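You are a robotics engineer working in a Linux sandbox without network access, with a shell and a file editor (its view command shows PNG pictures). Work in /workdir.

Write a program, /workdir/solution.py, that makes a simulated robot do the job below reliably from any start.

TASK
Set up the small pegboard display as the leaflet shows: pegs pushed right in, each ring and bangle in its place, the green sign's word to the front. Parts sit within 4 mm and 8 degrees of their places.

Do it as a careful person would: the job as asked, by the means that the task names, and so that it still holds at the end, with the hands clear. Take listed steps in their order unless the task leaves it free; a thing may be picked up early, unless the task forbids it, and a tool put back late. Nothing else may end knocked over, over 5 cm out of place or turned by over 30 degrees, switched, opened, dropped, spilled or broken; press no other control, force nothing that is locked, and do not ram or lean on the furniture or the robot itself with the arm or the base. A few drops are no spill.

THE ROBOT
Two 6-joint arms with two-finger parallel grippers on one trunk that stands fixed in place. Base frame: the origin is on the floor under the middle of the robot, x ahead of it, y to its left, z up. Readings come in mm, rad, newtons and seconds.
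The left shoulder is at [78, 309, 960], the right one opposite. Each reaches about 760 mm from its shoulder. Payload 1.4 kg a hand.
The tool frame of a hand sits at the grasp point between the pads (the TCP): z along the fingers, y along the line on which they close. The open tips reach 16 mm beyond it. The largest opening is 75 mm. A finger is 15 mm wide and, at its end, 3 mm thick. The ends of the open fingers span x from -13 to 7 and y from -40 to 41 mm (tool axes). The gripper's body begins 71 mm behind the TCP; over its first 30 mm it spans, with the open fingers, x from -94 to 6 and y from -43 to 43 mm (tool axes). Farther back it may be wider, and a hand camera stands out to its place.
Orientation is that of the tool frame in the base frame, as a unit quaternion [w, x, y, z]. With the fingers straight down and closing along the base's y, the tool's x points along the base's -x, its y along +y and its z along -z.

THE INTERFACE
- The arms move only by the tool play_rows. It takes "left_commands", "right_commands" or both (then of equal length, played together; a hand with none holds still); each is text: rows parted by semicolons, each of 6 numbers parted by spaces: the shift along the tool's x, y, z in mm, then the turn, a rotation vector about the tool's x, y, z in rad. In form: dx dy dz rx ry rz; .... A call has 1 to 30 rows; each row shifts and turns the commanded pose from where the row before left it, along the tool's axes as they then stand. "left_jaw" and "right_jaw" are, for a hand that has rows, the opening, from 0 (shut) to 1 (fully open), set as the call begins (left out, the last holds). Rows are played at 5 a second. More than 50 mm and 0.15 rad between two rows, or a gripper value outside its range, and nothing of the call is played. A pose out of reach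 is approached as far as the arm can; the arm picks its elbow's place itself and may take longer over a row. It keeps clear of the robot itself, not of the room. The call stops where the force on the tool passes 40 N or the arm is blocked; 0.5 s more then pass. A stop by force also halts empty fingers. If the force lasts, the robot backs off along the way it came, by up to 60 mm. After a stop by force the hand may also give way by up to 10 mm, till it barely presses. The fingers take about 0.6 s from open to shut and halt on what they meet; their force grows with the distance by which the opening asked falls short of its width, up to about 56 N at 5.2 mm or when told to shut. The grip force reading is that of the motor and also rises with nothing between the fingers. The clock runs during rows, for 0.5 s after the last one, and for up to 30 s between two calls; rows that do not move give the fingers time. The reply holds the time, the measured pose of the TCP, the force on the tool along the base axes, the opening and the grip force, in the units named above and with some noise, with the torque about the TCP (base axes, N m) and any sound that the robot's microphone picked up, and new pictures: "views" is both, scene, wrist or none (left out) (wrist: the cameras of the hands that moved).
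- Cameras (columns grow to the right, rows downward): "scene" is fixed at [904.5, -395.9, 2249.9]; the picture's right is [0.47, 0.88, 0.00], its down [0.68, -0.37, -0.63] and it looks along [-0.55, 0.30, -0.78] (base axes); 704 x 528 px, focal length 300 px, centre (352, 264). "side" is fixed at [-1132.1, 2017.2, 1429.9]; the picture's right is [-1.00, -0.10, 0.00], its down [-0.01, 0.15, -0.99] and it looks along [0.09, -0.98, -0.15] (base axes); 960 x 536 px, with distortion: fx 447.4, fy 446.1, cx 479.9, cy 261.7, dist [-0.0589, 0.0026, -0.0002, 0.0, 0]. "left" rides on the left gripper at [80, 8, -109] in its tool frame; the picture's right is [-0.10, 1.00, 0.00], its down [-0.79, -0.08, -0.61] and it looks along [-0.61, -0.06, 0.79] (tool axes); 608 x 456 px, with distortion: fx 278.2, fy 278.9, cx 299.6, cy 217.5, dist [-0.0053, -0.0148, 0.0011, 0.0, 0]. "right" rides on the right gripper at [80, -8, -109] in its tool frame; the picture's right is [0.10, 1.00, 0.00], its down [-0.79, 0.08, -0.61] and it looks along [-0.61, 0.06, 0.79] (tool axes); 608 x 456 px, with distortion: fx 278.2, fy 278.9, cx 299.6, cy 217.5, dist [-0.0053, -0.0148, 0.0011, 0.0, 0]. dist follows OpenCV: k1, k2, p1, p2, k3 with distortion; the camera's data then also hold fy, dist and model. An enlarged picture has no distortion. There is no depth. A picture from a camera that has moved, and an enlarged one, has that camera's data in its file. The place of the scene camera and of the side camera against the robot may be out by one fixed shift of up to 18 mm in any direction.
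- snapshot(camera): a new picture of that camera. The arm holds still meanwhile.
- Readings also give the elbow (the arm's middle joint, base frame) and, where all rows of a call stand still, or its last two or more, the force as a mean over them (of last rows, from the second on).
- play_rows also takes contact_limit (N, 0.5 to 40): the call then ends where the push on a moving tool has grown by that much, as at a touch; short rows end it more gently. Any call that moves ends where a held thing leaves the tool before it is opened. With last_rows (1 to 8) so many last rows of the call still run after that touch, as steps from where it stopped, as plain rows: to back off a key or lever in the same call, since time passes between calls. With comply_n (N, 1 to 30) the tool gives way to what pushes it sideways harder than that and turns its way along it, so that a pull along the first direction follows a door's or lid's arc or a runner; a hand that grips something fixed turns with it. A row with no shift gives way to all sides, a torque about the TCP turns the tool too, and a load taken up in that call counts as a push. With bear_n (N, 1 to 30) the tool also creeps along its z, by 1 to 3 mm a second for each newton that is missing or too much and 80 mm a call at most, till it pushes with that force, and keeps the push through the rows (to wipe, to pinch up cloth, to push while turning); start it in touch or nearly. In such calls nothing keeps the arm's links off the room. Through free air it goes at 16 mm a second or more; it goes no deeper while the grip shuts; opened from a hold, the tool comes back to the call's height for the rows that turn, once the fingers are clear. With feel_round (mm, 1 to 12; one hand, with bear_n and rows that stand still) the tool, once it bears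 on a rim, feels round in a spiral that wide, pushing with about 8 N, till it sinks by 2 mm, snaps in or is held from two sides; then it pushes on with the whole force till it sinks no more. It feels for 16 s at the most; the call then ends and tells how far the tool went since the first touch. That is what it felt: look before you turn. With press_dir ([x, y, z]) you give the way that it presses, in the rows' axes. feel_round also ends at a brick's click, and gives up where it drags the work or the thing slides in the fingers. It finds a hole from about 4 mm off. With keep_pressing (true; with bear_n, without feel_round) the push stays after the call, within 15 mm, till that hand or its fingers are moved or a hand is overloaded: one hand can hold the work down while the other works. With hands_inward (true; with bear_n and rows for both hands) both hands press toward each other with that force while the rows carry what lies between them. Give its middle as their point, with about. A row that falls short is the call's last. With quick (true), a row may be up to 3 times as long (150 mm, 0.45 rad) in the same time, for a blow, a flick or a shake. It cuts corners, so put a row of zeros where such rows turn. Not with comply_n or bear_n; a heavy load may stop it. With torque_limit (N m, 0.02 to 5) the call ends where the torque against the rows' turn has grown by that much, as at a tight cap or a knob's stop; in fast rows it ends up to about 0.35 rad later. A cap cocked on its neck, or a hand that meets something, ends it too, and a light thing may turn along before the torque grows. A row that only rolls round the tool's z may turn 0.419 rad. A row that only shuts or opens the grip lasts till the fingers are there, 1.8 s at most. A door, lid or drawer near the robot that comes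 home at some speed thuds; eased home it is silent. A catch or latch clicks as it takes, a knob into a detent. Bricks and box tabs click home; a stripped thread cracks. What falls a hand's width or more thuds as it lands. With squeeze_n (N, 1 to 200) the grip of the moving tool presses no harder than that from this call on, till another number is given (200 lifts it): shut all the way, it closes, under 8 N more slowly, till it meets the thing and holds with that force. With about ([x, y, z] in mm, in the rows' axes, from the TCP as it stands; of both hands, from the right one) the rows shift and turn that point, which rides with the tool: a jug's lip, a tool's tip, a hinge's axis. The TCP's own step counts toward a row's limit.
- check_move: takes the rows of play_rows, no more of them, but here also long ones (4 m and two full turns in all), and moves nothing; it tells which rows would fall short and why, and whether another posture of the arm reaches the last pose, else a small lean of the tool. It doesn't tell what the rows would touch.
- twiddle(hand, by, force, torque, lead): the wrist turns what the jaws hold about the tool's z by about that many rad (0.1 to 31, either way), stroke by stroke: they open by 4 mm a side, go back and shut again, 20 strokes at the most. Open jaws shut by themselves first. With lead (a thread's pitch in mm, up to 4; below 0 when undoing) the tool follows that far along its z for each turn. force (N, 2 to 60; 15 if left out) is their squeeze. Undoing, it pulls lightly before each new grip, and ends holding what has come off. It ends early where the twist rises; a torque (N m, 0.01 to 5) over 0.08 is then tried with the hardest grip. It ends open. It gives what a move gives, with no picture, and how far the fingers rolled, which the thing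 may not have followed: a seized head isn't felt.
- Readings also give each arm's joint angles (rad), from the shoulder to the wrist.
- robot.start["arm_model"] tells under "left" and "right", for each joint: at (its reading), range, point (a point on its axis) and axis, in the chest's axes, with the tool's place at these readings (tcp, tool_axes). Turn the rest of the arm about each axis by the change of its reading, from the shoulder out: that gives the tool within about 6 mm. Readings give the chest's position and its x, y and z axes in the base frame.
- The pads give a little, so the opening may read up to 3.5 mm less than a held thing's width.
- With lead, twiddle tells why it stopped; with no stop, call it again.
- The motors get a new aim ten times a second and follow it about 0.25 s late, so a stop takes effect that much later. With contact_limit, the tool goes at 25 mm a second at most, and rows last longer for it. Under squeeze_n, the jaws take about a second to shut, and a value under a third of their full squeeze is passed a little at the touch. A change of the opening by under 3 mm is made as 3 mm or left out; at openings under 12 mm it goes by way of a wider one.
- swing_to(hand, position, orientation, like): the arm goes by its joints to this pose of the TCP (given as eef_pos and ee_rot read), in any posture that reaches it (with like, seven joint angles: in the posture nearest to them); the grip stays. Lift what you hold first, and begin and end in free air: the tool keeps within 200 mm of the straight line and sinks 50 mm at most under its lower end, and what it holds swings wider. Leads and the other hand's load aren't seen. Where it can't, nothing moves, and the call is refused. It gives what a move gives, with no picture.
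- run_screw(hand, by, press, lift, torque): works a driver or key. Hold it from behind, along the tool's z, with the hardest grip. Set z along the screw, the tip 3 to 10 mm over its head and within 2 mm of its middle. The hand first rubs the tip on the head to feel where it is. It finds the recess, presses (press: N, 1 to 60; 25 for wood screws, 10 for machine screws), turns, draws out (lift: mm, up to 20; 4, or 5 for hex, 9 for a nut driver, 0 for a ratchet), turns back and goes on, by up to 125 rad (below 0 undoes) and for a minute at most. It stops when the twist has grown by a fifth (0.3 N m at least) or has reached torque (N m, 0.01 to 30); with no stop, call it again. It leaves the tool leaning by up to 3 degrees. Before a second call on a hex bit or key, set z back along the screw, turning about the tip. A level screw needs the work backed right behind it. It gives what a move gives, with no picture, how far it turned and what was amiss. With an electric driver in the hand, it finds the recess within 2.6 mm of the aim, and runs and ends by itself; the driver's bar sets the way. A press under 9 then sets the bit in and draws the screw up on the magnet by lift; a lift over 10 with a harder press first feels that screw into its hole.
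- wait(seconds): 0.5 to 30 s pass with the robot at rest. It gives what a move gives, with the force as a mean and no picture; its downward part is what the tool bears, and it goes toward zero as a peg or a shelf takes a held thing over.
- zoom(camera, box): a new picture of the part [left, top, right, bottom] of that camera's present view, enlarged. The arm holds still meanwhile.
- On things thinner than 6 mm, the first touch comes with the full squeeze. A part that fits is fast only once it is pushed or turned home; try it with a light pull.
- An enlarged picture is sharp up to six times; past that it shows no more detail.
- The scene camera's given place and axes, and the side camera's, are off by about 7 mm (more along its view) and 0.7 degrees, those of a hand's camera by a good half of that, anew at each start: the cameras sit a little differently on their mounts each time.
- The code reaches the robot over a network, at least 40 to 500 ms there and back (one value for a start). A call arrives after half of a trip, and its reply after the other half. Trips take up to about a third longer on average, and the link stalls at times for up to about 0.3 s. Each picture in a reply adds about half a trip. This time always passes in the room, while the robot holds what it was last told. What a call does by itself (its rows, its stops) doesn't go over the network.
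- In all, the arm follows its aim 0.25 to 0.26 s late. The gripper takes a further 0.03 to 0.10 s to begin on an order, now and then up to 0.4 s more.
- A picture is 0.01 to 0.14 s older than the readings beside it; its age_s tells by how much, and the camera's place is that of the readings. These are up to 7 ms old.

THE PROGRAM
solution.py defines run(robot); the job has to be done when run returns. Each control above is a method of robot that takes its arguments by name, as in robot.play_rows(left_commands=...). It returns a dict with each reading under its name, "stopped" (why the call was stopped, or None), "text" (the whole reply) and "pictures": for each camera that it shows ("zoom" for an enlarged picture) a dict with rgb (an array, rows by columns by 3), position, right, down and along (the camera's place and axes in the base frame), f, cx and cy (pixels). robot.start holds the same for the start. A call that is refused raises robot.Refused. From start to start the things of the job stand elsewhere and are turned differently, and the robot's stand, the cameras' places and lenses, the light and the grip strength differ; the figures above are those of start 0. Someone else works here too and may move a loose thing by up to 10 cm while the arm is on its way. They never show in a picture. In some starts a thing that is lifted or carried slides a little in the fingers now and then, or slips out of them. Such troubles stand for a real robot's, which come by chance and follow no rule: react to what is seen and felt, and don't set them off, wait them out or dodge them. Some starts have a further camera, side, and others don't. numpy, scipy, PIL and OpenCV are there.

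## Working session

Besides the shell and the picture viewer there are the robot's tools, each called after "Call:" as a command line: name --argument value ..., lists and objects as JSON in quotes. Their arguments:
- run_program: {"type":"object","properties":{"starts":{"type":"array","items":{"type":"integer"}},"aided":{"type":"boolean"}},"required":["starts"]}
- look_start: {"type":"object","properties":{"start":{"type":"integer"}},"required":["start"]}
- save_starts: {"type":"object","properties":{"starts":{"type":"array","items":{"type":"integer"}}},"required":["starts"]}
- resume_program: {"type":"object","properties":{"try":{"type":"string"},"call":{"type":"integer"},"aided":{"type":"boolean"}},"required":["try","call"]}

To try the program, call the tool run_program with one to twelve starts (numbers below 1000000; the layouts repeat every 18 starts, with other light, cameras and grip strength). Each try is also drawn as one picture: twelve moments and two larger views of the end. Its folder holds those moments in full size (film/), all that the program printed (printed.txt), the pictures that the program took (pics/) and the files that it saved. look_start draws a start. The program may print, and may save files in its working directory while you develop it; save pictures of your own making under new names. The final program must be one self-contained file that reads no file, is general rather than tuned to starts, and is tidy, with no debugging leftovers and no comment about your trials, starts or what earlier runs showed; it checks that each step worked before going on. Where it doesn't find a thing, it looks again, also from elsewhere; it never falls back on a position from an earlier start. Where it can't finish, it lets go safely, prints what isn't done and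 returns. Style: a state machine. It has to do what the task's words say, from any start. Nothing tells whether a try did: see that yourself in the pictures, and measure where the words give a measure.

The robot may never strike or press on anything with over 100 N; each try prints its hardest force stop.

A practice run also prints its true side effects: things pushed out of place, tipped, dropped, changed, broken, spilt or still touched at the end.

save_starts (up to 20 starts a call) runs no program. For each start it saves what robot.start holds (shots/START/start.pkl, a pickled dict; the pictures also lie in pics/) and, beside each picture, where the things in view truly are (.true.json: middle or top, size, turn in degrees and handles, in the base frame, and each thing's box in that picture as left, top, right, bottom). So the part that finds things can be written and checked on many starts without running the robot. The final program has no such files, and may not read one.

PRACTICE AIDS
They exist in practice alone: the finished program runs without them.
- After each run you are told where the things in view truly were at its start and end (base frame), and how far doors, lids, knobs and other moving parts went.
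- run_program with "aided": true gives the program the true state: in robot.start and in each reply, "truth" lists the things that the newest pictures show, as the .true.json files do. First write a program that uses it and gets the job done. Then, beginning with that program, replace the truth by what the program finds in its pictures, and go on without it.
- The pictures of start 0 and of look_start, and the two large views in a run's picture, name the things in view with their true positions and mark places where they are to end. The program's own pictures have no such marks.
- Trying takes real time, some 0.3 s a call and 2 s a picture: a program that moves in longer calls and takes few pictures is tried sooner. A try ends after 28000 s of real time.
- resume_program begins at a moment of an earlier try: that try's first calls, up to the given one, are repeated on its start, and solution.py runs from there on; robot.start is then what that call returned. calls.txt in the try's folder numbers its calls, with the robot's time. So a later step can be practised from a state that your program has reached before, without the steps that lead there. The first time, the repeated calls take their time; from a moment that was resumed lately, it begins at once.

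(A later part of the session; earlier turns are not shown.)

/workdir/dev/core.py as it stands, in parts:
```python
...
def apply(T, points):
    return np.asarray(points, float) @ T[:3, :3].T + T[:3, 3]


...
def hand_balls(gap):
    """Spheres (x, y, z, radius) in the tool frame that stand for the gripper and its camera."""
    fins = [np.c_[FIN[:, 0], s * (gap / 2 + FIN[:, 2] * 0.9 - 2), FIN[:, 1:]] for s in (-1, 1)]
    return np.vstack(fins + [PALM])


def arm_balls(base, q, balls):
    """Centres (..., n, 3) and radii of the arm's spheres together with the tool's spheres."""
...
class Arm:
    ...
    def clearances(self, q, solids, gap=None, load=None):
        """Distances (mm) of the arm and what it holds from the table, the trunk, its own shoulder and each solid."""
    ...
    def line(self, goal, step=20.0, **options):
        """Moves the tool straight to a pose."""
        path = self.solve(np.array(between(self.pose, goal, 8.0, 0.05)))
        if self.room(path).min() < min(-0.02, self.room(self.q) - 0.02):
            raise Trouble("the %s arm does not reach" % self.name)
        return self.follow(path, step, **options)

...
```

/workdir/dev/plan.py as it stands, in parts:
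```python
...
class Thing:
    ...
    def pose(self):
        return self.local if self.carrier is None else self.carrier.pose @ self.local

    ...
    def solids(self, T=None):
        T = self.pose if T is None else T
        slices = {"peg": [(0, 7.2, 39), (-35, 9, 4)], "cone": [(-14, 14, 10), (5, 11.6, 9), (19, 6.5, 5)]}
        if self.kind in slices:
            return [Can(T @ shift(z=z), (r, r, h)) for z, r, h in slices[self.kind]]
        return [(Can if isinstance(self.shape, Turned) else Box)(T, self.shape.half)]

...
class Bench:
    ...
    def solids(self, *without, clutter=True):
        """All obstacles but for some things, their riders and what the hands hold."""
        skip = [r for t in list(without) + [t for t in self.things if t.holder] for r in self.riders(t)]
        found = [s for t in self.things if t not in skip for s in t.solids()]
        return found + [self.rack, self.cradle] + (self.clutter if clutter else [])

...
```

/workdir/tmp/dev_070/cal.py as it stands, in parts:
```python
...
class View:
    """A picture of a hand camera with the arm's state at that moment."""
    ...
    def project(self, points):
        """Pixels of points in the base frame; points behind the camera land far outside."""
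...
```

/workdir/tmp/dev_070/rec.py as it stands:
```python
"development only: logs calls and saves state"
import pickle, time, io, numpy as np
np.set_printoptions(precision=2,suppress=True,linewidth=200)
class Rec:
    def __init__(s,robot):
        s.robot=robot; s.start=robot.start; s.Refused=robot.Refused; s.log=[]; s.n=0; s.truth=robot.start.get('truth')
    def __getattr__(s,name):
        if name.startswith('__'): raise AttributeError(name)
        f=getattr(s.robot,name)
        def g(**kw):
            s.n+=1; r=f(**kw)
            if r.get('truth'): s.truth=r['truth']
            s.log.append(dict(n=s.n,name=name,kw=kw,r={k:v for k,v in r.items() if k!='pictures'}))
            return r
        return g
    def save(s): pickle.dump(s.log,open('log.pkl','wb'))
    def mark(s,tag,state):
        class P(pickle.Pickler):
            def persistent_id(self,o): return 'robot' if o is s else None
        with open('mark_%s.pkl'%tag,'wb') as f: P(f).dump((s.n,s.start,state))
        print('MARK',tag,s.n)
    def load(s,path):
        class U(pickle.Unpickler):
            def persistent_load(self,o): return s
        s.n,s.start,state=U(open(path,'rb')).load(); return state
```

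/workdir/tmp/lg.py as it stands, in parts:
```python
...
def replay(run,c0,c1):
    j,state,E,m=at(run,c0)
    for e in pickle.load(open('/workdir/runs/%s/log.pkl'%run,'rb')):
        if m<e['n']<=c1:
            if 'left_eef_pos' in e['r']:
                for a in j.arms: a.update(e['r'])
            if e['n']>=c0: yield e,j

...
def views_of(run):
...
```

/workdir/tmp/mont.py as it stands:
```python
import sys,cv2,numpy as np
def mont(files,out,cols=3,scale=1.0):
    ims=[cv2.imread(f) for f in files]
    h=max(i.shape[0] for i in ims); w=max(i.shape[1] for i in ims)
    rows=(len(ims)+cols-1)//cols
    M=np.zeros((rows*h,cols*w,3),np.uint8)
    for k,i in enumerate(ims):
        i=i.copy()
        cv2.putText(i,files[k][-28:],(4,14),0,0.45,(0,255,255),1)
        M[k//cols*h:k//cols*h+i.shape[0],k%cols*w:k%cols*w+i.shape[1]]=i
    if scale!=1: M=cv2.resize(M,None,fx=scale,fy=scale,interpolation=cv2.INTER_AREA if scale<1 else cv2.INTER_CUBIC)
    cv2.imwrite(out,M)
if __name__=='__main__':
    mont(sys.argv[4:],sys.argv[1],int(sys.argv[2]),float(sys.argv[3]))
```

```bash
cd /workdir; cat tmp/st.py; cat tmp/show.sh; cat dev/dbg.py | head -130; bash tmp/show.sh 072_start136 1150 | tail -60
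```

```text
"readings and commands in a range of calls"
import sys,pickle,numpy as np
np.set_printoptions(precision=1,suppress=True,linewidth=200)
L=pickle.load(open('/workdir/runs/%s/log.pkl'%sys.argv[1],'rb'))
last={}
for e in L:
    if int(sys.argv[2])<=e['n']<=int(sys.argv[3]):
        k=e.get('k') or e.get('kw') or {}
        for a in('left','right'):
            if a+'_commands' in k:
                r=e['r']; rows=np.array([[float(v) for v in x.split()] for x in k[a+'_commands'].split(';')])
                q=np.array(r[a+'_joint angles'])
                print(e['n'],a[0],len(rows),'cmd',rows.sum(0)[:3],(rows.sum(0)[3:]*1000),'pos',np.array(r[a+'_eef_pos']),'dq',((q-last.get(a,q))*1000).round().astype(int),'F',np.array(r[a+'_force']).round().astype(int))
                last[a]=q
print(q.round(2).tolist())
#!/bin/bash
# condensed log: show.sh RUN [from call]
awk -v c=${2:-0} -F'[][]' '$2>=c' /workdir/runs/$1/log.txt | grep -v "CARRY\|CHOOSE\|  grip\|  by " | sed 's/  */ /g; s/ sight//' | cut -c1-150
"development only: logs, marks and resumes"
import os; os.environ["OMP_NUM_THREADS"]=os.environ["OPENBLAS_NUM_THREADS"]="1"
import sys,os,time,pickle,traceback,json,glob; sys.path.insert(0,'/workdir/tmp')
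import core,see,find,plan,act,job
from job import *
from rec import Rec
cv2.setNumThreads(1)
G=type('G',(),dict(E=None,robot=None,job=None,t0=time.time(),pic=0,stop=None,fits=[]))
SAVE_SIGHTS=True
NAME={'foot':'display foot','board':'small pegboard','shelf':'ring shelf','peg':'display peg','cone':'ring cone','ring':'wide band ring','bangle':'resin bangle','sign':'header sign'}
def _lost(s,thing,text='the %s is not where it was'): Trouble.__init__(s,text%getattr(thing,'kind','?')); s.thing=thing
Lost.__init__=_lost
def P(*a):
    with open('log.txt','a') as f: print('[%d]'%G.robot.n,*a,file=f)
def truth_of(thing,T=None):
    T=thing.pose if T is None else T
    c=[t for t in (G.robot.truth or []) if t['name']==NAME[thing.family] and 'centre' in t]
    if not c or G.E is None: return None
    p=apply(G.E,T[:3,3]); t=min(c,key=lambda t:np.linalg.norm(p-t['centre']))
    return t,p-t['centre']
def align(bench):
    src=[];dst=[]; G.E=np.eye(4)
    f=truth_of(bench.foot)
    if f is None: G.E=None; return
    G.E=pose(p=-f[1])
    for it in range(3):
        src=[];dst=[]
        for th in bench.things:
            r=truth_of(th)
            if r is not None and np.linalg.norm(r[1])<(16,6,3)[it] and th.kind!='board': src.append(th.pose[:3,3]); dst.append(r[0]['centre'])
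        if len(src)<3: return
        src=np.array(src);dst=np.array(dst); a=src-src.mean(0); b=dst-dst.mean(0)
        R=turn('z',np.degrees(np.arctan2((a[:,0]*b[:,1]-a[:,1]*b[:,0]).sum(),(a[:,:2]*b[:,:2]).sum())))
        G.E=pose(p=dst.mean(0)*[1,1,0])@R@pose(p=-src.mean(0)*[1,1,0])
    P('aligned',len(src),np.abs(apply(G.E,src)-dst).max(0))
_fit=see.careful_fit
def fit_(*a,**k):
    f=_fit(*a,**k); G.fits=G.fits[-8:]+[(f,a[:8])]; return f
act.careful_fit=fit_
_sight=act.sight
def sight_(bench,thing,views,*a,**k):
    T0=thing.pose; G.fits=[]; ok=_sight(bench,thing,views,*a,**k); f,args=min(G.fits,key=lambda x:np.abs(x[0].pose-thing.pose).sum()); r=truth_of(thing,f.pose); v=views[-1]
    fr=thing.holder.pose if thing.holder else np.eye(4)
    d=fr[:3,:3].T@(f.pose[:3,3]-T0[:3,3]); w=np.degrees(fr[:3,:3].T@log(f.pose[:3,:3]@T0[:3,:3].T))
    P('  sight',thing.kind,'held' if thing.holder else '','' if ok else 'FAILED','sup %.2f/%.2f n %d'%(f.support,f.edges,f.seen),'d',d.round(1),w.round(1),'' if r is None else 'err %s'%r[1].round(1))
    if not hasattr(v,'im'): v.im=v.rgb[...,::-1].copy(); v.no=G.robot.n
    p,px,n,b=outline(args[0],f.pose,v,args[6] if len(args)>6 else ())
    for u in px: cv2.circle(v.im,(int(u[0]*8),int(u[1]*8)),8,(0,0,255) if thing.holder else (0,255,0),-1,cv2.LINE_AA,3)
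    cv2.imwrite('s%04d.jpg'%v.no,v.im)
    if SAVE_SIGHTS:
        import copy,types
        w=copy.copy(v); w.arm=types.SimpleNamespace(grey=v.arm.grey,name=v.arm.name); w.blurs={}; del w.im
        w.rgb=cv2.imencode('.png',v.rgb,[cv2.IMWRITE_PNG_COMPRESSION,1])[1]; w.open=cv2.imencode('.png',v.open)[1]
        os.makedirs('sights',exist_ok=True)
        pickle.dump(dict(view=w,kind=thing.kind,args=args[:3]+(None,)+args[4:],pose=f.pose,held=bool(thing.holder),truth=r and r[0],E=G.E),open('sights/%d_%s.pkl'%(v.no,thing.kind),'wb'))
    return ok
act.sight=job.sight=sight_
_sunk=act.sunk
def sunk_(peg,view,place):
    r=_sunk(peg,view,place); P('  sunk %.1f'%r,apply(inv(place),apply(peg.pose,(0,0,38.8)))-[0,0,21.5],'tilt',np.degrees(inv(place)[:2,:3]@peg.pose[:3,2]).round(1)); return r
act.sunk=sunk_
_settle=Arm.settle
def settle_(s,*a,**k):
    n=G.robot.n; r=_settle(s,*a,**k); P('  settle %.2f in %d'%(r,G.robot.n-n)); return r
Arm.settle=settle_
_take=Arm.take
def take_(s,r):
    x=[l for l in r['text'].split('\n') if l.strip() and not l.startswith(('clock','left_','right_','chest','head','truth')) and 'joints allow' not in l]
    if r['stopped'] or x: P('  !',s.name,r['stopped'],' '.join(x)[:300])
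    return _take(s,r)
Arm.take=take_
_grip=Arm.grip
def grip_(s,gap,*a,**k):
    _grip(s,gap,*a,**k)
    if gap==0: P('  grip',s.name,s.gap)
Arm.grip=grip_
def ALL(t): return GRIPS[t.family]+RIGHTING.get(t.family,[])
def statics(j): return (j.bench.clutter+[a.postures for a in j.arms]) if j.bench else []
def mark(j,state):
    if j.bench is None: return
    st=statics(j)
    if not os.path.exists('static.pkl'): pickle.dump((st,G.robot.start),open('static.pkl','wb'))
    class Pk(pickle.Pickler):
        def persistent_id(s,o):
            if o is G.robot: return 'robot'
            for k,x in enumerate(st):
                if o is x: return k
    for a in j.arms: a.reply=None
    os.makedirs('marks',exist_ok=True)
    f='marks/%d.pkl'%G.robot.n
    if not os.path.exists(f): Pk(open(f,'wb')).dump((j,state,G.E))
def unmark(folder,call,robot=None):
    st,start=pickle.load(open(folder+'/static.pkl','rb'))
    class U(pickle.Unpickler):
        def persistent_load(s,o): return robot if o=='robot' else st[o]
    j,state,E=U(open('%s/marks/%d.pkl'%(folder,call),'rb')).load()
    same=lambda t,g:next((h for h in ALL(t) if g is not None and np.allclose(h.pose,g.pose) and h.places==g.places),g)
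    for t in j.bench.things: t.shape=KINDS[t.kind][0]; t.grip=same(t,t.grip); t.visited=getattr(t,'visited',[])
    if j.meeting and j.step and j.meeting[1]: j.meeting[1]=same(j.step.thing,j.meeting[1])
    j.visits=getattr(j,'visits',Counter())
    return j,state,E,start
_enter=Job.enter
def enter_(j,state):
    mark(j,state); t=time.process_time()
    if G.stop and G.stop(j,state): return None
    P(state.name,j.step.thing.kind if j.step else '','%.0fs'%(time.time()-G.t0))
    n=_enter(j,state)
    if n is State.RECOVER: P('  TROUBLE',j.trouble,[f.name for f in traceback.extract_tb(j.trouble.__traceback__)][1:]); j.trouble.__traceback__=None
    if state is State.SURVEY and j.bench: align(j.bench); P('foot',spot_of(j.bench.foot.pose))
    th=j.step.thing if j.step else None
    if state is State.INSPECT: P('  inspect',' '.join('%s %.1f/%.0f'%(s.thing.kind,*s.misfit()) for s in j.steps if s.placed))
    if state is State.PICK and th.holder: P('  by',th.holder.name,ALL(th).index(th.grip))
    if state is State.CHECK: P('  misfit %.1f mm %.1f deg'%j.step.misfit(),(inv(j.step.host.pose)@th.pose-j.step.local)[:3,3])
    if state is State.SLIDE: P('  foot',spot_of(j.bench.foot.pose),'goal',j.course[-1])
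    return n
Job.enter=enter_
def begin(robot,stop=None):
    G.robot=Rec(robot); G.stop=stop; G.job=Job(G.robot)
    try: G.job.run()
    finally: G.robot.save()
def resume(robot,folder,call,stop=None,before=None):
    G.robot=Rec(robot); G.stop=stop
    G.job,state,G.E,G.robot.start=unmark('/workdir/runs/'+folder,call,G.robot); G.robot.n=call
    if before: state=before(G.job) or state
    try: G.job.run(state)
    finally: G.robot.save()
[1151] board sup 0.90/0.98 n 82 d [0. 0.2 0.3] [-0.1 -0. 0. ] err [ 1.8 -0.2 -1.2]
[1151] shelf sup 0.67/0.98 n 102 d [-0.1 0.1 -0.2] [ 0.3 -0.2 -0.1] err [ 1.4 0.4 -1. ]
[1151] cone held sup 0.96/0.96 n 25 d [ 0.2 -0. -0.2] [0. 0. 0.] err [ 1.1 -0.2 1.4]
[1162] settle 0.61 in 10
[1165] settle 0.63 in 3
[1168] settle 2.17 in 3
[1174] CHECK cone 1832s
[1177] board sup 0.89/1.00 n 105 d [-0.3 1.6 0.2] [-0.1 0.1 0.4] err [ 1.5 1.4 -1. ]
[1177] shelf sup 0.96/0.96 n 204 d [ 0.6 -0.3 0.4] [-0.4 0.2 0.2] err [ 0.4 1.6 -0.5]
[1177] cone sup 0.96/0.96 n 82 d [ 0.2 -1.5 0.5] [1. 0.6 0. ] err [ 1. 1.9 -0.4]
[1177] misfit 1.0 mm 0.0 deg [1. 0. 0.]
[1177] PICK ring 1837s
[1182] ring sup 0.99/0.99 n 137 d [-0.5 -0.9 0.2] [0. 0. 0.] err [ 1.5 0.1 -0.1]
[1185] ring sup 0.96/0.96 n 132 d [0.1 0.2 0.1] [-0. -0.1 -0. ] err [ 1.6 0.2 -0.1]
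[1187] settle 0.72 in 1
[1192] ring held sup 0.92/0.94 n 71 d [-0.2 0.6 -0.2] [-0.4 0.2 0.2] err [ 1.7 -0. 0.2]
[1192] PLACE ring 1856s
[1195] ring held sup 0.93/0.94 n 70 d [-0.5 -0.1 1.4] [ 0.5 1.2 -0.3] err [ 2. 1.3 -1.5]
[1198] ring held sup 0.96/0.96 n 73 d [ 0.2 0.1 -0.9] [-0.1 -1.5 0. ] err [ 1.7 1.4 -1.2]
[1200] settle 1.24 in 2
[1202] ring held sup 0.93/0.93 n 72 d [ 0.1 0. -0.1] [-0. -0.1 0. ] err [ 1.7 1.9 -0.5]
[1208] settle 0.77 in 5
[1211] settle 0.39 in 3
[1217] ring sup 0.95/0.95 n 133 d [-0.3 0.3 -0.3] [ 0.2 -0.3 0. ] err [1.1 2. 0.2]
[1217] PICK ring 1880s
[1221] ring sup 0.24/1.00 n 172 d [-0.1 0.1 -0.1] [-0. -0. -0.] err [0.9 2.1 0.1]
[1224] ring sup 0.78/0.92 n 169 d [-1. -0.8 -0.9] [0.1 0.1 0.1] err [-0.1 1.4 -0.7]
[1229] settle 8.83 in 4
[1231] TROUBLE the ring is not where it was ['pick']
[1231] RECOVER ring 1891s
[1233] SEARCH ring 1893s
[1243] PICK ring 1907s
[1249] ring sup 0.23/0.99 n 171 d [ 1.6 0.5 -0.3] [-0. -0. 0.] err [1.8 0.6 0.4]
[1252] ring sup 0.74/0.91 n 169 d [-0.7 -0.6 -0.7] [ 0.3 -0.1 -0. ] err [ 1. 0.1 -0.3]
[1257] settle 7.63 in 4
[1259] TROUBLE the ring is not where it was ['pick']
[1259] RECOVER ring 1922s
[1261] SEARCH ring 1924s
[1271] PICK ring 1938s
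[1277] ring sup 0.23/1.00 n 171 d [ 0.9 0.1 -0.7] [-0.3 -0.2 0.1] err [ 0.6 -0.1 -0.1]
[1280] ring sup 0.74/0.91 n 168 d [-0.1 0.7 -0.3] [ 0.3 -0. -0. ] err [ 0.4 0.6 -0.4]
[1285] settle 7.61 in 4
[1287] TROUBLE the ring is not where it was ['pick']
[1287] RECOVER ring 1953s
[1289] SEARCH ring 1955s
[1299] PICK ring 1970s
[1305] ring sup 0.27/1.00 n 171 d [ 0.9 -0.2 -0.4] [-0.1 -0. 0. ] err [ 1. 0. -0.1]
[1308] ring sup 0.75/0.89 n 169 d [-0.1 0.2 -0.5] [ 0.2 0. -0. ] err [ 0.9 0.3 -0.6]
[1313] settle 8.58 in 4
[1315] TROUBLE the ring is not where it was ['pick']
[1315] RECOVER ring 1986s
[1317] SEARCH ring 1988s
[1327] PICK ring 2004s
[1333] ring sup 0.22/1.00 n 171 d [ 0.6 -1.4 -0.6] [-0.2 -0.2 0. ] err [ 1.4 -0.9 -0.4]
[1336] ring sup 0.86/0.93 n 168 d [-0.3 0.1 -0.8] [0.3 0.2 0. ] err [ 1.1 -0.8 -1.2]
[1341] settle 6.70 in 4
[1343] TROUBLE the ring is not where it was ['pick']
[1343] RECOVER ring 2020s
```

```bash
cd /workdir; export OMP_NUM_THREADS=1 OPENBLAS_NUM_THREADS=1; python tmp/st.py 072_start136 1222 1233
```

```text
1222 r 7 cmd [-26.6  -1.   32.4] [-4.9  8.  -8.1] pos [484.2 -68.1 787.3] dq [0 0 0 0 0 0 0] F [ 0 -1  1]
1223 r 3 cmd [ 3.6  0.6 -4.2] [ 6.2 -6.2  7.9] pos [484.4 -68.4 787.6] dq [0 0 0 0 2 0 2] F [2 1 0]
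1225 r 7 cmd [-19.4   0.5  23.3] [-14.8  -6.3 -18.4] pos [481.8 -69.6 765.7] dq [  0  48   0   1 -35  -1  -9] F [-4 -4  4]
1226 r 2 cmd [-2.7  4.1  5. ] [-8.4 13.4 -7.9] pos [484.2 -69.1 766.6] dq [ 2  5  0 -5 -9 13  2] F [-3 -4  6]
1227 r 2 cmd [-3.5  0.2  2.4] [-2.7 -9.5 -1.6] pos [484.  -68.9 766.3] dq [0 0 0 0 0 0 0] F [-3 -3  7]
1228 r 2 cmd [-1.1  0.1  0.8] [ 0.2 -1.9  0.4] pos [483.9 -68.6 766.5] dq [1 2 0 0 0 2 1] F [-2 -2  7]
1229 r 2 cmd [-1.2  0.3  1.1] [-0.9  2.3 -1.1] pos [484.5 -67.4 766.2] dq [ 0  0  0 -1 -7  2  2] F [-4 -6  8]
1230 r 7 cmd [ 11.5  -4.3 -12.8] [18.5 14.  15.7] pos [484.9 -68.7 766.9] dq [-1 -2  0  1  3  0  0] F [0 1 2]
1231 r 6 cmd [1.3 0.7 0.1] [-2.5  0.5  0.9] pos [484.9 -69.6 767.4] dq [-2  0  0  0  2  2  0] F [1 1 2]
1232 r 3 cmd [ 13.7   3.9 -16.5] [-17.4 -27.8   3. ] pos [477.5 -76.4 771.9] dq [ -2 -14   0  -1  74 -19   5] F [ 1  2 -2]
1233 r 8 cmd [ 24.3  -0.1 -31.3] [13.4 -0.8  2.5] pos [478.8 -74.3 811. ] dq [ -2 -89   0  -6  76  -7  -1] F [ 1  0 -2]
[0.78, 0.99, 0.0, 1.3, 0.91, 2.23, -1.6]
```

```bash
cd /workdir; export OMP_NUM_THREADS=1 OPENBLAS_NUM_THREADS=1; cat tmp/lg.py; cat tmp/why.py; ls runs/072_start136 | head -20; ls runs/072_start136/marks | sort -n | tail -22 | tr '\n' ' '; ls runs/072_start136/film
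```

```text
"offline access to a run: job state at a mark and arm poses at calls"
import sys; sys.path.insert(0,'/workdir/dev')
from dbg import *
import os
def at(run,call):
    f='/workdir/runs/'+run
    m=max(int(x[:-4]) for x in os.listdir(f+'/marks') if int(x[:-4])<=call)
    j,state,E,start=unmark(f,m); return j,state,E,m
def replay(run,c0,c1):
    j,state,E,m=at(run,c0)
    for e in pickle.load(open('/workdir/runs/%s/log.pkl'%run,'rb')):
        if m<e['n']<=c1:
            if 'left_eef_pos' in e['r']:
                for a in j.arms: a.update(e['r'])
            if e['n']>=c0: yield e,j

def sighting(path):
    d=pickle.load(open(path,'rb')); v=d['view']; v.rgb=cv2.imdecode(v.rgb,1); v.open=v.free(); return d
def views_of(run):
    f='/workdir/runs/'+run; log=pickle.load(open(f+'/log.pkl','rb')); pics=sorted(glob.glob(f+'/pics/*.json'),key=lambda p:int(os.path.basename(p).split('_')[0]))
    shots=[e for e in log if e['name'] in('zoom','snapshot')]; out={}
    for e,p in zip(shots,pics[-len(shots):]):
        for e2,j in replay(run,e['n']-1,e['n']): pass
        d=json.load(open(p)); d['rgb']=cv2.imread(p[:-4]+'png')[...,::-1]
        out[e['n']]=View(next(a for a in j.arms if a.name==e['kw']['camera']),d),j
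    return out
"why is a station infeasible for a grip"
from lg import *
np.set_printoptions(precision=2,suppress=True,linewidth=200)
def why(arm,grip,station,solids,top=3):
    tools=station.poses@grip.pose; stops=station.stops(tools); q=arm.solve(stops); room=arm.room(q)
    free=arm.clearances(q,solids,grip.opening,np.zeros((0,4)))
    jump=np.abs(q-q[0]).max((0,2))
    score=np.minimum(room.min(0)*50,free.min((0,2)))
    for k in np.argsort(-score)[:top]:
        i=np.unravel_index(free[:,k].argmin(),free[:,k].shape)
        s=solids[i[1]-3] if i[1]>2 else None
        print('  like',k,'room',room[:,k],'free',free[:,k].min(1),'jump %.2f'%jump[k],'worst',i[1],'' if s is None else (type(s).__name__,getattr(s,'half',None),s.pose[:3,3] if hasattr(s,'pose') else ''))
if __name__=='__main__':
    j,state,E,m=at(sys.argv[1],int(sys.argv[2])); print(state,m,spot_of(j.bench.foot.pose))
    th=j.step.thing; plan=j.transfer()
    if th.holder:
        arm=th.holder; g=Grip(inv(th.local),th.grip.opening,th.grip.width)
        print('measured'); why(arm,g,plan.goal,plan.later)
        print('nominal'); why(arm,th.grip,plan.goal,plan.later)
        print(plan.placing(arm,[g]).min(),plan.placing(arm,[th.grip]).min(),plan.handing(arm,g)[0],plan.handing(arm,th.grip)[0])
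    else:
        st,grips=source(j.bench,th)
        for arm in j.arms:
            for n,g in enumerate(grips):
                print(arm.name,n,end=''); why(arm,g,st,plan.solids,1)
calls.txt
film
film.png
log.pkl
log.txt
marks
pics
printed.txt
s0080.jpg
s0083.jpg
s0092.jpg
s0095.jpg
s0098.jpg
s0102.jpg
s0112.jpg
s0116.jpg
s0119.jpg
s0127.jpg
s0130.jpg
s0133.jpg
1129.pkl 1143.pkl 1145.pkl 1174.pkl 1177.pkl 1190.pkl 1192.pkl 1217.pkl 1231.pkl 1233.pkl 1243.pkl 1259.pkl 1261.pkl 1271.pkl 1287.pkl 1289.pkl 1299.pkl 1315.pkl 1317.pkl 1327.pkl 1343.pkl 1345.pkl 00_0s.png
01_52s.png
02_103s.png
03_205s.png
04_320s.png
05_497s.png
06_809s.png
07_998s.png
08_1234s.png
09_1524s.png
10_1880s.png
11_2294s.png
```

```bash
cd /workdir; ls runs/072_start136/s12*.jpg | tr '\n' ' '; python tmp/mont.py /tmp/m.jpg 2 0.8 runs/072_start136/s1217.jpg runs/072_start136/s1221.jpg runs/072_start136/s1224.jpg runs/072_start136/s1182.jpg
```

```text
runs/072_start136/s1202.jpg runs/072_start136/s1217.jpg runs/072_start136/s1221.jpg runs/072_start136/s1224.jpg runs/072_start136/s1249.jpg runs/072_start136/s1252.jpg runs/072_start136/s1277.jpg runs/072_start136/s1280.jpg 
```

View /tmp/m.jpg

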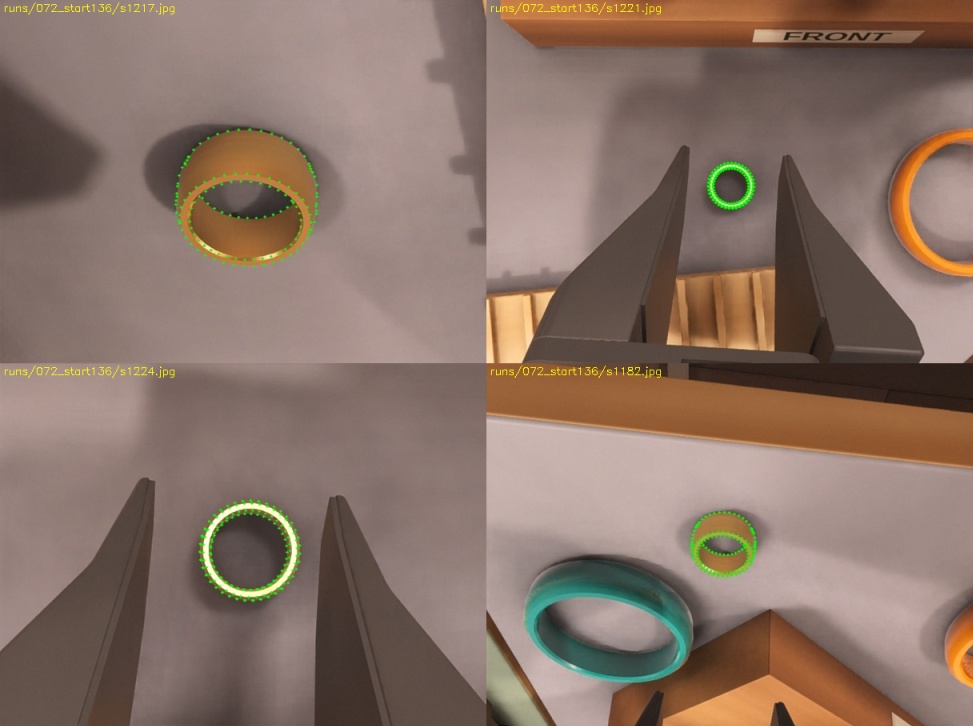

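```bash
cd /workdir/tmp; export OMP_NUM_THREADS=1 OPENBLAS_NUM_THREADS=1; cat > t1.py <<'EOF'
from lg import *
np.set_printoptions(precision=1,suppress=True,linewidth=200)
for e,j in replay('072_start136',1224,1231):
    a=j.arms[1]; th=j.step.thing
    c=a.clearances(a.q,j.bench.solids(th),33)
    cen,r=arm_balls(a.base,a.q,hand_balls(33))
    k=np.argmin(cen[:,2]-r)
    print(e['n'],(a.pose[:3,3]),a.pose[:3,2].round(2),a.pose[:3,0].round(2),'ring',th.pose[:3,3],'table',c[:3].round(1),'others',c[3:].min().round(1),c[3:].argmin(),'lowest',k,cen[k],r[k], a.q.round(2).tolist())
s=j.bench.solids(th)[c[3:].argmin()]; print(type(s),getattr(s,'pose',None),getattr(s,'half',None))
print(j.bench.cradle.pose[:3,3],j.bench.cradle.half, j.bench.rack.pose[:3,3])
print(np.sort(cen[:,2]-r)[:12]-740, np.argsort(cen[:,2]-r)[:12])
EOF
python t1.py
```

```text
1224 [481.  -63.6 786.1] [ 0.5 -0.4 -0.8] [ 0.5 -0.6  0.6] ring [481.9 -67.4 744.2] table [ 33.2  30.  292.8] others 25.4 28 lowest 25 [472.  -79.7 774.2] 4.0 [0.8, 1.05, 1.31, 0.77, 2.22, -1.56]
1225 [478.9 -65.2 764.1] [ 0.4 -0.4 -0.8] [ 0.6 -0.6  0.6] ring [481.9 -67.4 744.2] table [ 11.6  30.  294.7] others 5.4 28 lowest 25 [469.9 -81.6 752.6] 4.0 [0.8, 1.1, 1.31, 0.74, 2.22, -1.56]
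1226 [481.1 -64.6 764.9] [ 0.5 -0.4 -0.8] [ 0.6 -0.6  0.6] ring [481.9 -67.4 744.2] table [ 12.3  30.  295.8] others 6.1 28 lowest 25 [472.2 -81.  753.3] 4.0 [0.8, 1.11, 1.31, 0.73, 2.24, -1.56]
1227 [481.  -64.5 764.7] [ 0.5 -0.4 -0.8] [ 0.6 -0.6  0.6] ring [481.9 -67.4 744.2] table [ 12.1  30.  295.8] others 5.9 28 lowest 25 [472.1 -80.8 753.1] 4.0 [0.8, 1.11, 1.31, 0.73, 2.24, -1.56]
1228 [480.9 -64.2 764.7] [ 0.5 -0.4 -0.8] [ 0.6 -0.6  0.6] ring [481.9 -67.4 744.2] table [ 12.1  30.  295.9] others 5.7 28 lowest 25 [472.1 -80.6 753.1] 4.0 [0.8, 1.11, 1.31, 0.73, 2.24, -1.56]
1229 [481.5 -63.1 764.5] [ 0.5 -0.4 -0.8] [ 0.5 -0.6  0.6] ring [481.9 -67.4 744.2] table [ 11.8  30.  296.4] others 5.3 28 lowest 25 [472.7 -79.5 752.8] 4.0 [0.8, 1.11, 1.31, 0.72, 2.24, -1.56]
1230 [481.7 -63.6 765.3] [ 0.5 -0.4 -0.8] [ 0.5 -0.6  0.6] ring [481.9 -67.4 744.2] table [ 12.6  30.  296.2] others 6.2 28 lowest 25 [473.  -80.  753.6] 4.0 [0.8, 1.11, 1.31, 0.72, 2.24, -1.56]
1231 [482.1 -64.3 765.7] [ 0.5 -0.4 -0.8] [ 0.5 -0.6  0.6] ring [481.9 -67.4 744.2] table [ 13.   30.  296.2] others 6.8 28 lowest 25 [473.3 -80.6 754. ] 4.0 [0.8, 1.11, 1.31, 0.72, 2.24, -1.56]
<class 'core.Box'> [[  0.8   0.6   0.  460.1]
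 [ -0.6   0.8   0.   10.9]
 [  0.    0.    1.  748. ]
 [  0.    0.    0.    1. ]] [ 22. 115.   8.]
[460.1  10.9 748. ] [ 22. 115.   8.] [536.7 270.  760. ]
[10.  10.9 12.8 13.2 13.2 13.8 14.1 14.5 17.3 18.3 18.5 19.5] [25 10 27 26 38 12 11 23 29 14 28 13]
```

```bash
cd /workdir/tmp; export OMP_NUM_THREADS=1 OPENBLAS_NUM_THREADS=1; cat > t1.py <<'EOF'
from lg import *
np.set_printoptions(precision=1,suppress=True,linewidth=200)
names=set()
for e in pickle.load(open('/workdir/runs/072_start136/log.pkl','rb')):
    for t in e['r'].get('truth') or []:
        if t['name'] not in names: names.add(t['name']); print(e['n'],{k:v for k,v in t.items() if k!='box'})
for e,j in replay('072_start136',1228,1228):
    a=j.arms[1]; C=j.bench.cradle
    for s in(-1,1):
        for x,z,t in((-94,-61,26),(-63,-52,22),(-40,-34,18),(-21,-10,10),(-7,16,3)):
            print(s,x,z,[apply(inv(C.pose)@a.pose,(x,s*(16.5+d),z)) for d in(0,t)])
EOF
python t1.py; ls ../shots | head -30; cat ../shots/10/pics/000_scene.true.json | head -c 1500
```

```text
1 {'name': 'display foot', 'centre': [660.0, -60.0, 757.0], 'size': [300.0, 125.0, 34.0], 'yaw': 95.0, 'tilt': 0, 'foot_top_z': [740.0, 774.0]}
1 {'name': 'small pegboard', 'centre': [541.0, 263.0, 865.0], 'size': [260.0, 18.0, 235.0], 'yaw': -12.0, 'tilt': 0, 'foot_top_z': [748.0, 983.0]}
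1 {'name': 'display peg', 'centre': [519.0, 75.0, 759.0], 'size': [18.0, 18.0, 78.0], 'yaw': -127.0, 'tilt': 90, 'foot_top_z': [748.0, 769.0]}
1 {'name': 'ring shelf', 'centre': [440.0, 164.0, 748.0], 'size': [140.0, 50.0, 17.0], 'yaw': -3.0, 'tilt': 0, 'foot_top_z': [740.0, 757.0]}
1 {'name': 'ring cone', 'centre': [765.0, -252.0, 764.0], 'size': [28.0, 28.0, 48.0], 'yaw': 91.0, 'tilt': 0, 'foot_top_z': [740.0, 788.0]}
1 {'name': 'wide band ring', 'centre': [545.0, -156.0, 744.0], 'size': [23.0, 23.0, 9.0], 'yaw': -100.0, 'tilt': 0, 'foot_top_z': [740.0, 749.0]}
1 {'name': 'resin bangle', 'centre': [527.0, -333.0, 748.0], 'size': [74.0, 74.0, 16.0], 'yaw': -94.0, 'tilt': 0, 'foot_top_z': [740.0, 756.0]}
-1 -94 -61 [array([-46.8, -15.4,   5.4]), array([-42.9,  10.3,   5.9])]
-1 -63 -52 [array([-17.4, -20.1,  17.9]), array([-14.1,   1.6,  18.3])]
-1 -40 -34 [array([ 11.5, -24.5,  18.3]), array([14.2, -6.7, 18.7])]
-1 -21 -10 [array([ 41.1, -28.8,  11.6]), array([ 42.6, -18.9,  11.8])]
-1 -7 16 [array([ 68. , -32.6,   0.2]), array([ 68.5, -29.7,   0.2])]
1 -94 -61 [array([-51.7, -48. ,   4.7]), array([-55.6, -73.7,   4.2])]
1 -63 -52 [array([-22.3, -52.7,  17.2]), array([-25.6, -74.5,  16.8])]
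1 -40 -34 [array([  6.6, -57.1,  17.7]), array([  3.9, -74.9,  17.3])]
1 -21 -10 [array([ 36.1, -61.4,  11. ]), array([ 34.6, -71.3,  10.8])]
1 -7 16 [array([ 63.1, -65.3,  -0.5]), array([ 62.6, -68.2,  -0.5])]
0
1
10
11
12
13
14
15
16
17
2
3
4
5
6
7
8
9
{"time_s": 0.0, "things": [{"name": "display foot", "centre": [660.0, -60.0, 757.0], "size": [300.0, 125.0, 34.0], "yaw": 95.0, "tilt": 0, "foot_top_z": [740.0, 774.0], "box": [502, 321, 558, 393]}, {"name": "small pegboard", "centre": [541.0, 263.0, 865.0], "size": [260.0, 18.0, 235.0], "yaw": -12.0, "tilt": 0, "foot_top_z": [748.0, 983.0], "box": [483, 238, 563, 314]}, {"name": "display peg", "centre": [519.0, 76.0, 759.0], "size": [18.0, 18.0, 78.0], "yaw": -127.0, "tilt": 90, "foot_top_z": [748.0, 769.0], "box": [488, 313, 505, 327]}, {"name": "display peg", "centre": [496.0, 45.0, 759.0], "size": [18.0, 18.0, 78.0], "yaw": -127.0, "tilt": 90, "foot_top_z": [748.0, 769.0], "box": [479, 315, 496, 329]}, {"name": "display peg", "centre": [474.0, 16.0, 759.0], "size": [18.0, 18.0, 78.0], "yaw": -127.0, "tilt": 90, "foot_top_z": [748.0, 769.0], "box": [471, 317, 487, 331]}, {"name": "display peg", "centre": [453.0, -13.0, 759.0], "size": [18.0, 18.0, 78.0], "yaw": -127.0, "tilt": 90, "foot_top_z": [748.0, 769.0], "box": [462, 319, 479, 333]}, {"name": "display peg", "centre": [431.0, -42.0, 759.0], "size": [18.0, 18.0, 78.0], "yaw": -127.0, "tilt": 90, "foot_top_z": [748.0, 769.0], "box": [453, 320, 469, 335]}, {"name": "display peg", "centre": [410.0, -70.0, 759.0], "size": [18.0, 18.0, 78.0], "yaw": -127.0, "tilt": 90, "foot_top_z": [748.0, 769.0], "box": [445, 322, 460, 337]}, {"name": "ring shelf", "centre": [440.0, 164.0, 748.0], "size": [140.0, 50.0, 17.0], "yaw": -3.0,
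```

```bash
cd /workdir/tmp; export OMP_NUM_THREADS=1 OPENBLAS_NUM_THREADS=1; cat > t1.py <<'EOF'
from lg import *
np.set_printoptions(precision=1,suppress=True,linewidth=200)
V=views_of('072_start136') if 0 else None
f='/workdir/runs/072_start136'
log=pickle.load(open(f+'/log.pkl','rb')); pics=sorted(glob.glob(f+'/pics/*.json'),key=lambda p:int(os.path.basename(p).split('_')[0]))
shots=[e for e in log if e['name'] in('zoom','snapshot')]
ims=[]
for e,p in zip(shots,pics[-len(shots):]):
    if 1220<e['n']<1244 and e['n']!=1224:
        for e2,j in replay('072_start136',e['n']-1,e['n']): pass
        d=json.load(open(p)); d['rgb']=cv2.imread(p[:-4]+'png')[...,::-1]
        v=View(next(a for a in j.arms if a.name==e['kw']['camera']),d)
        im=v.rgb[...,::-1].copy(); C=j.bench.cradle
        c=v.project(apply(C.pose,CORNERS*C.half)).astype(int)
        for a in range(8):
            for b in range(a):
                if bin(a^b).count('1')==1: cv2.line(im,tuple(c[a]),tuple(c[b]),(0,255,0),1)
        cv2.imwrite('/tmp/c%d.jpg'%e['n'],im); print(e['n'])
EOF
python t1.py; python mont.py /tmp/m.jpg 2 1 /tmp/c12*.jpg
```

```text
1221
1236
1239
1243
```

View /tmp/m.jpg

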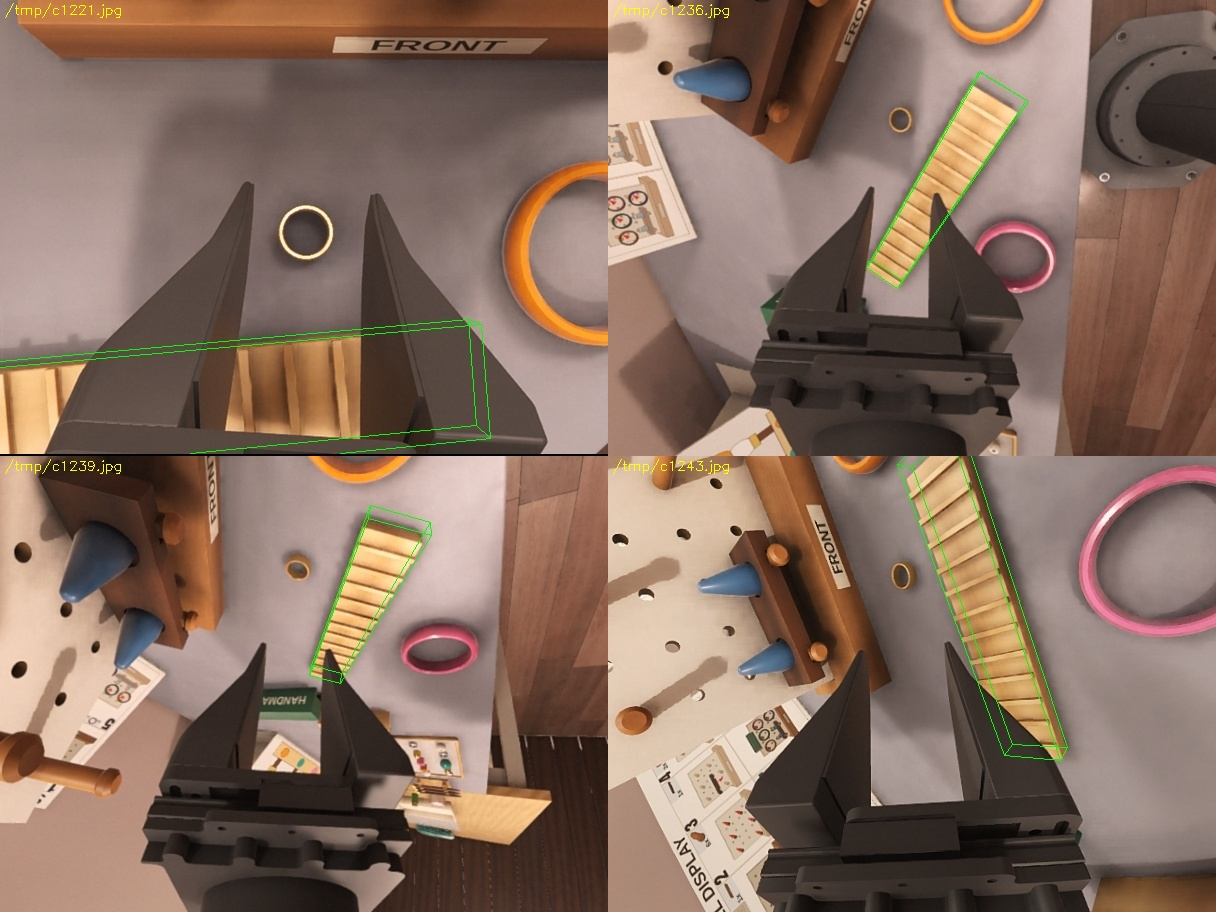

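```bash
cd /workdir/tmp; export OMP_NUM_THREADS=1 OPENBLAS_NUM_THREADS=1; grep -n -B4 "TROUBLE" ../runs/072_start135/log.txt | cut -c1-150 | head -30; cat > t1.py <<'EOF'
from lg import *
np.set_printoptions(precision=2,suppress=True,linewidth=200)
for run,c0,c1 in(('072_start136',1224,1229),('072_start136',1254,1257),('072_start136',1338,1341)):
  for e,j in replay(run,c0,c1):
    r=e['r']
    if 'right_force' in r: 
        a=j.arms[1]; R=a.pose[:3,:3]
        print(e['n'],'F',R.T@r['right_force'],'M',R.T@r['right_wrist_torque']*1000,'z',a.pose[2,3].round(1))
EOF
python t1.py
```

```text
372-[788]   sight ring   sup 0.87/0.88 n 157 d [ 2.4 -0.7  0. ] [-0.1  0.1  0.2] err [ 2.2 -0.9  0.1]
373-[791]   sight ring   sup 0.87/0.90 n 160 d [-0.2  0.3  0.6] [-0.1 -0.3 -0. ] err [ 2.  -0.7  0.7]
374-[796]   settle 12.49 in 4
375-[797]   grip right 0.0
376:[798]   TROUBLE the ring is not where it was ['pick']
--
465-[1014] CHOOSE  1656s
466-[1014] PICK orange 1656s
467-[1019]   sight orange  FAILED sup 0.01/0.06 n 213 d [-0.6 -1.8  0. ] [ 0. -0. -0.] err [11.8 40.6  1.5]
468-[1019]   sight orange  FAILED sup 0.04/0.07 n 240 d [ -6.4 -11.6   0.1] [-0.  0.  0.] err [ 6.3 30.7  1.6]
469:[1019]   TROUBLE the orange is not where it was ['pick', 'approach']
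1225 F [ 2.75  5.47 -3.13] M [ 105.47 -304.48  -27.73] z 764.1
1226 F [ 3.89  4.63 -4.55] M [ 117.6  -459.83   28.67] z 764.9
1227 F [ 4.7   4.11 -5.44] M [ 206.77 -609.97  -24.07] z 764.7
1228 F [ 4.81  2.84 -5.31] M [ 153.6  -625.1   -91.93] z 764.7
1229 F [ 5.93  6.94 -5.73] M [ 323.91 -611.25   12.53] z 764.5
1254 F [ 3.14  4.84 -3.78] M [  46.76 -339.39   33.61] z 763.7
1255 F [ 3.41  5.2  -2.82] M [ 124.83 -369.05   46.04] z 763.6
1256 F [ 5.44 10.02 -5.65] M [ 213.38 -512.1    67.25] z 763.8
1257 F [ 3.91  4.37 -5.97] M [ 240.26 -670.77  -18.57] z 764.0
1338 F [ 3.02  0.22 -4.24] M [-143.3  -444.37 -159.06] z 763.7
1339 F [ 3.29  1.35 -6.18] M [-144.41 -644.23 -110.52] z 763.1
1340 F [ 4.81  2.79 -8.3 ] M [-199.88 -810.91 -154.19] z 762.9
1341 F [ 2.49  1.53 -6.29] M [-179.69 -457.6   -38.95] z 763.1
```

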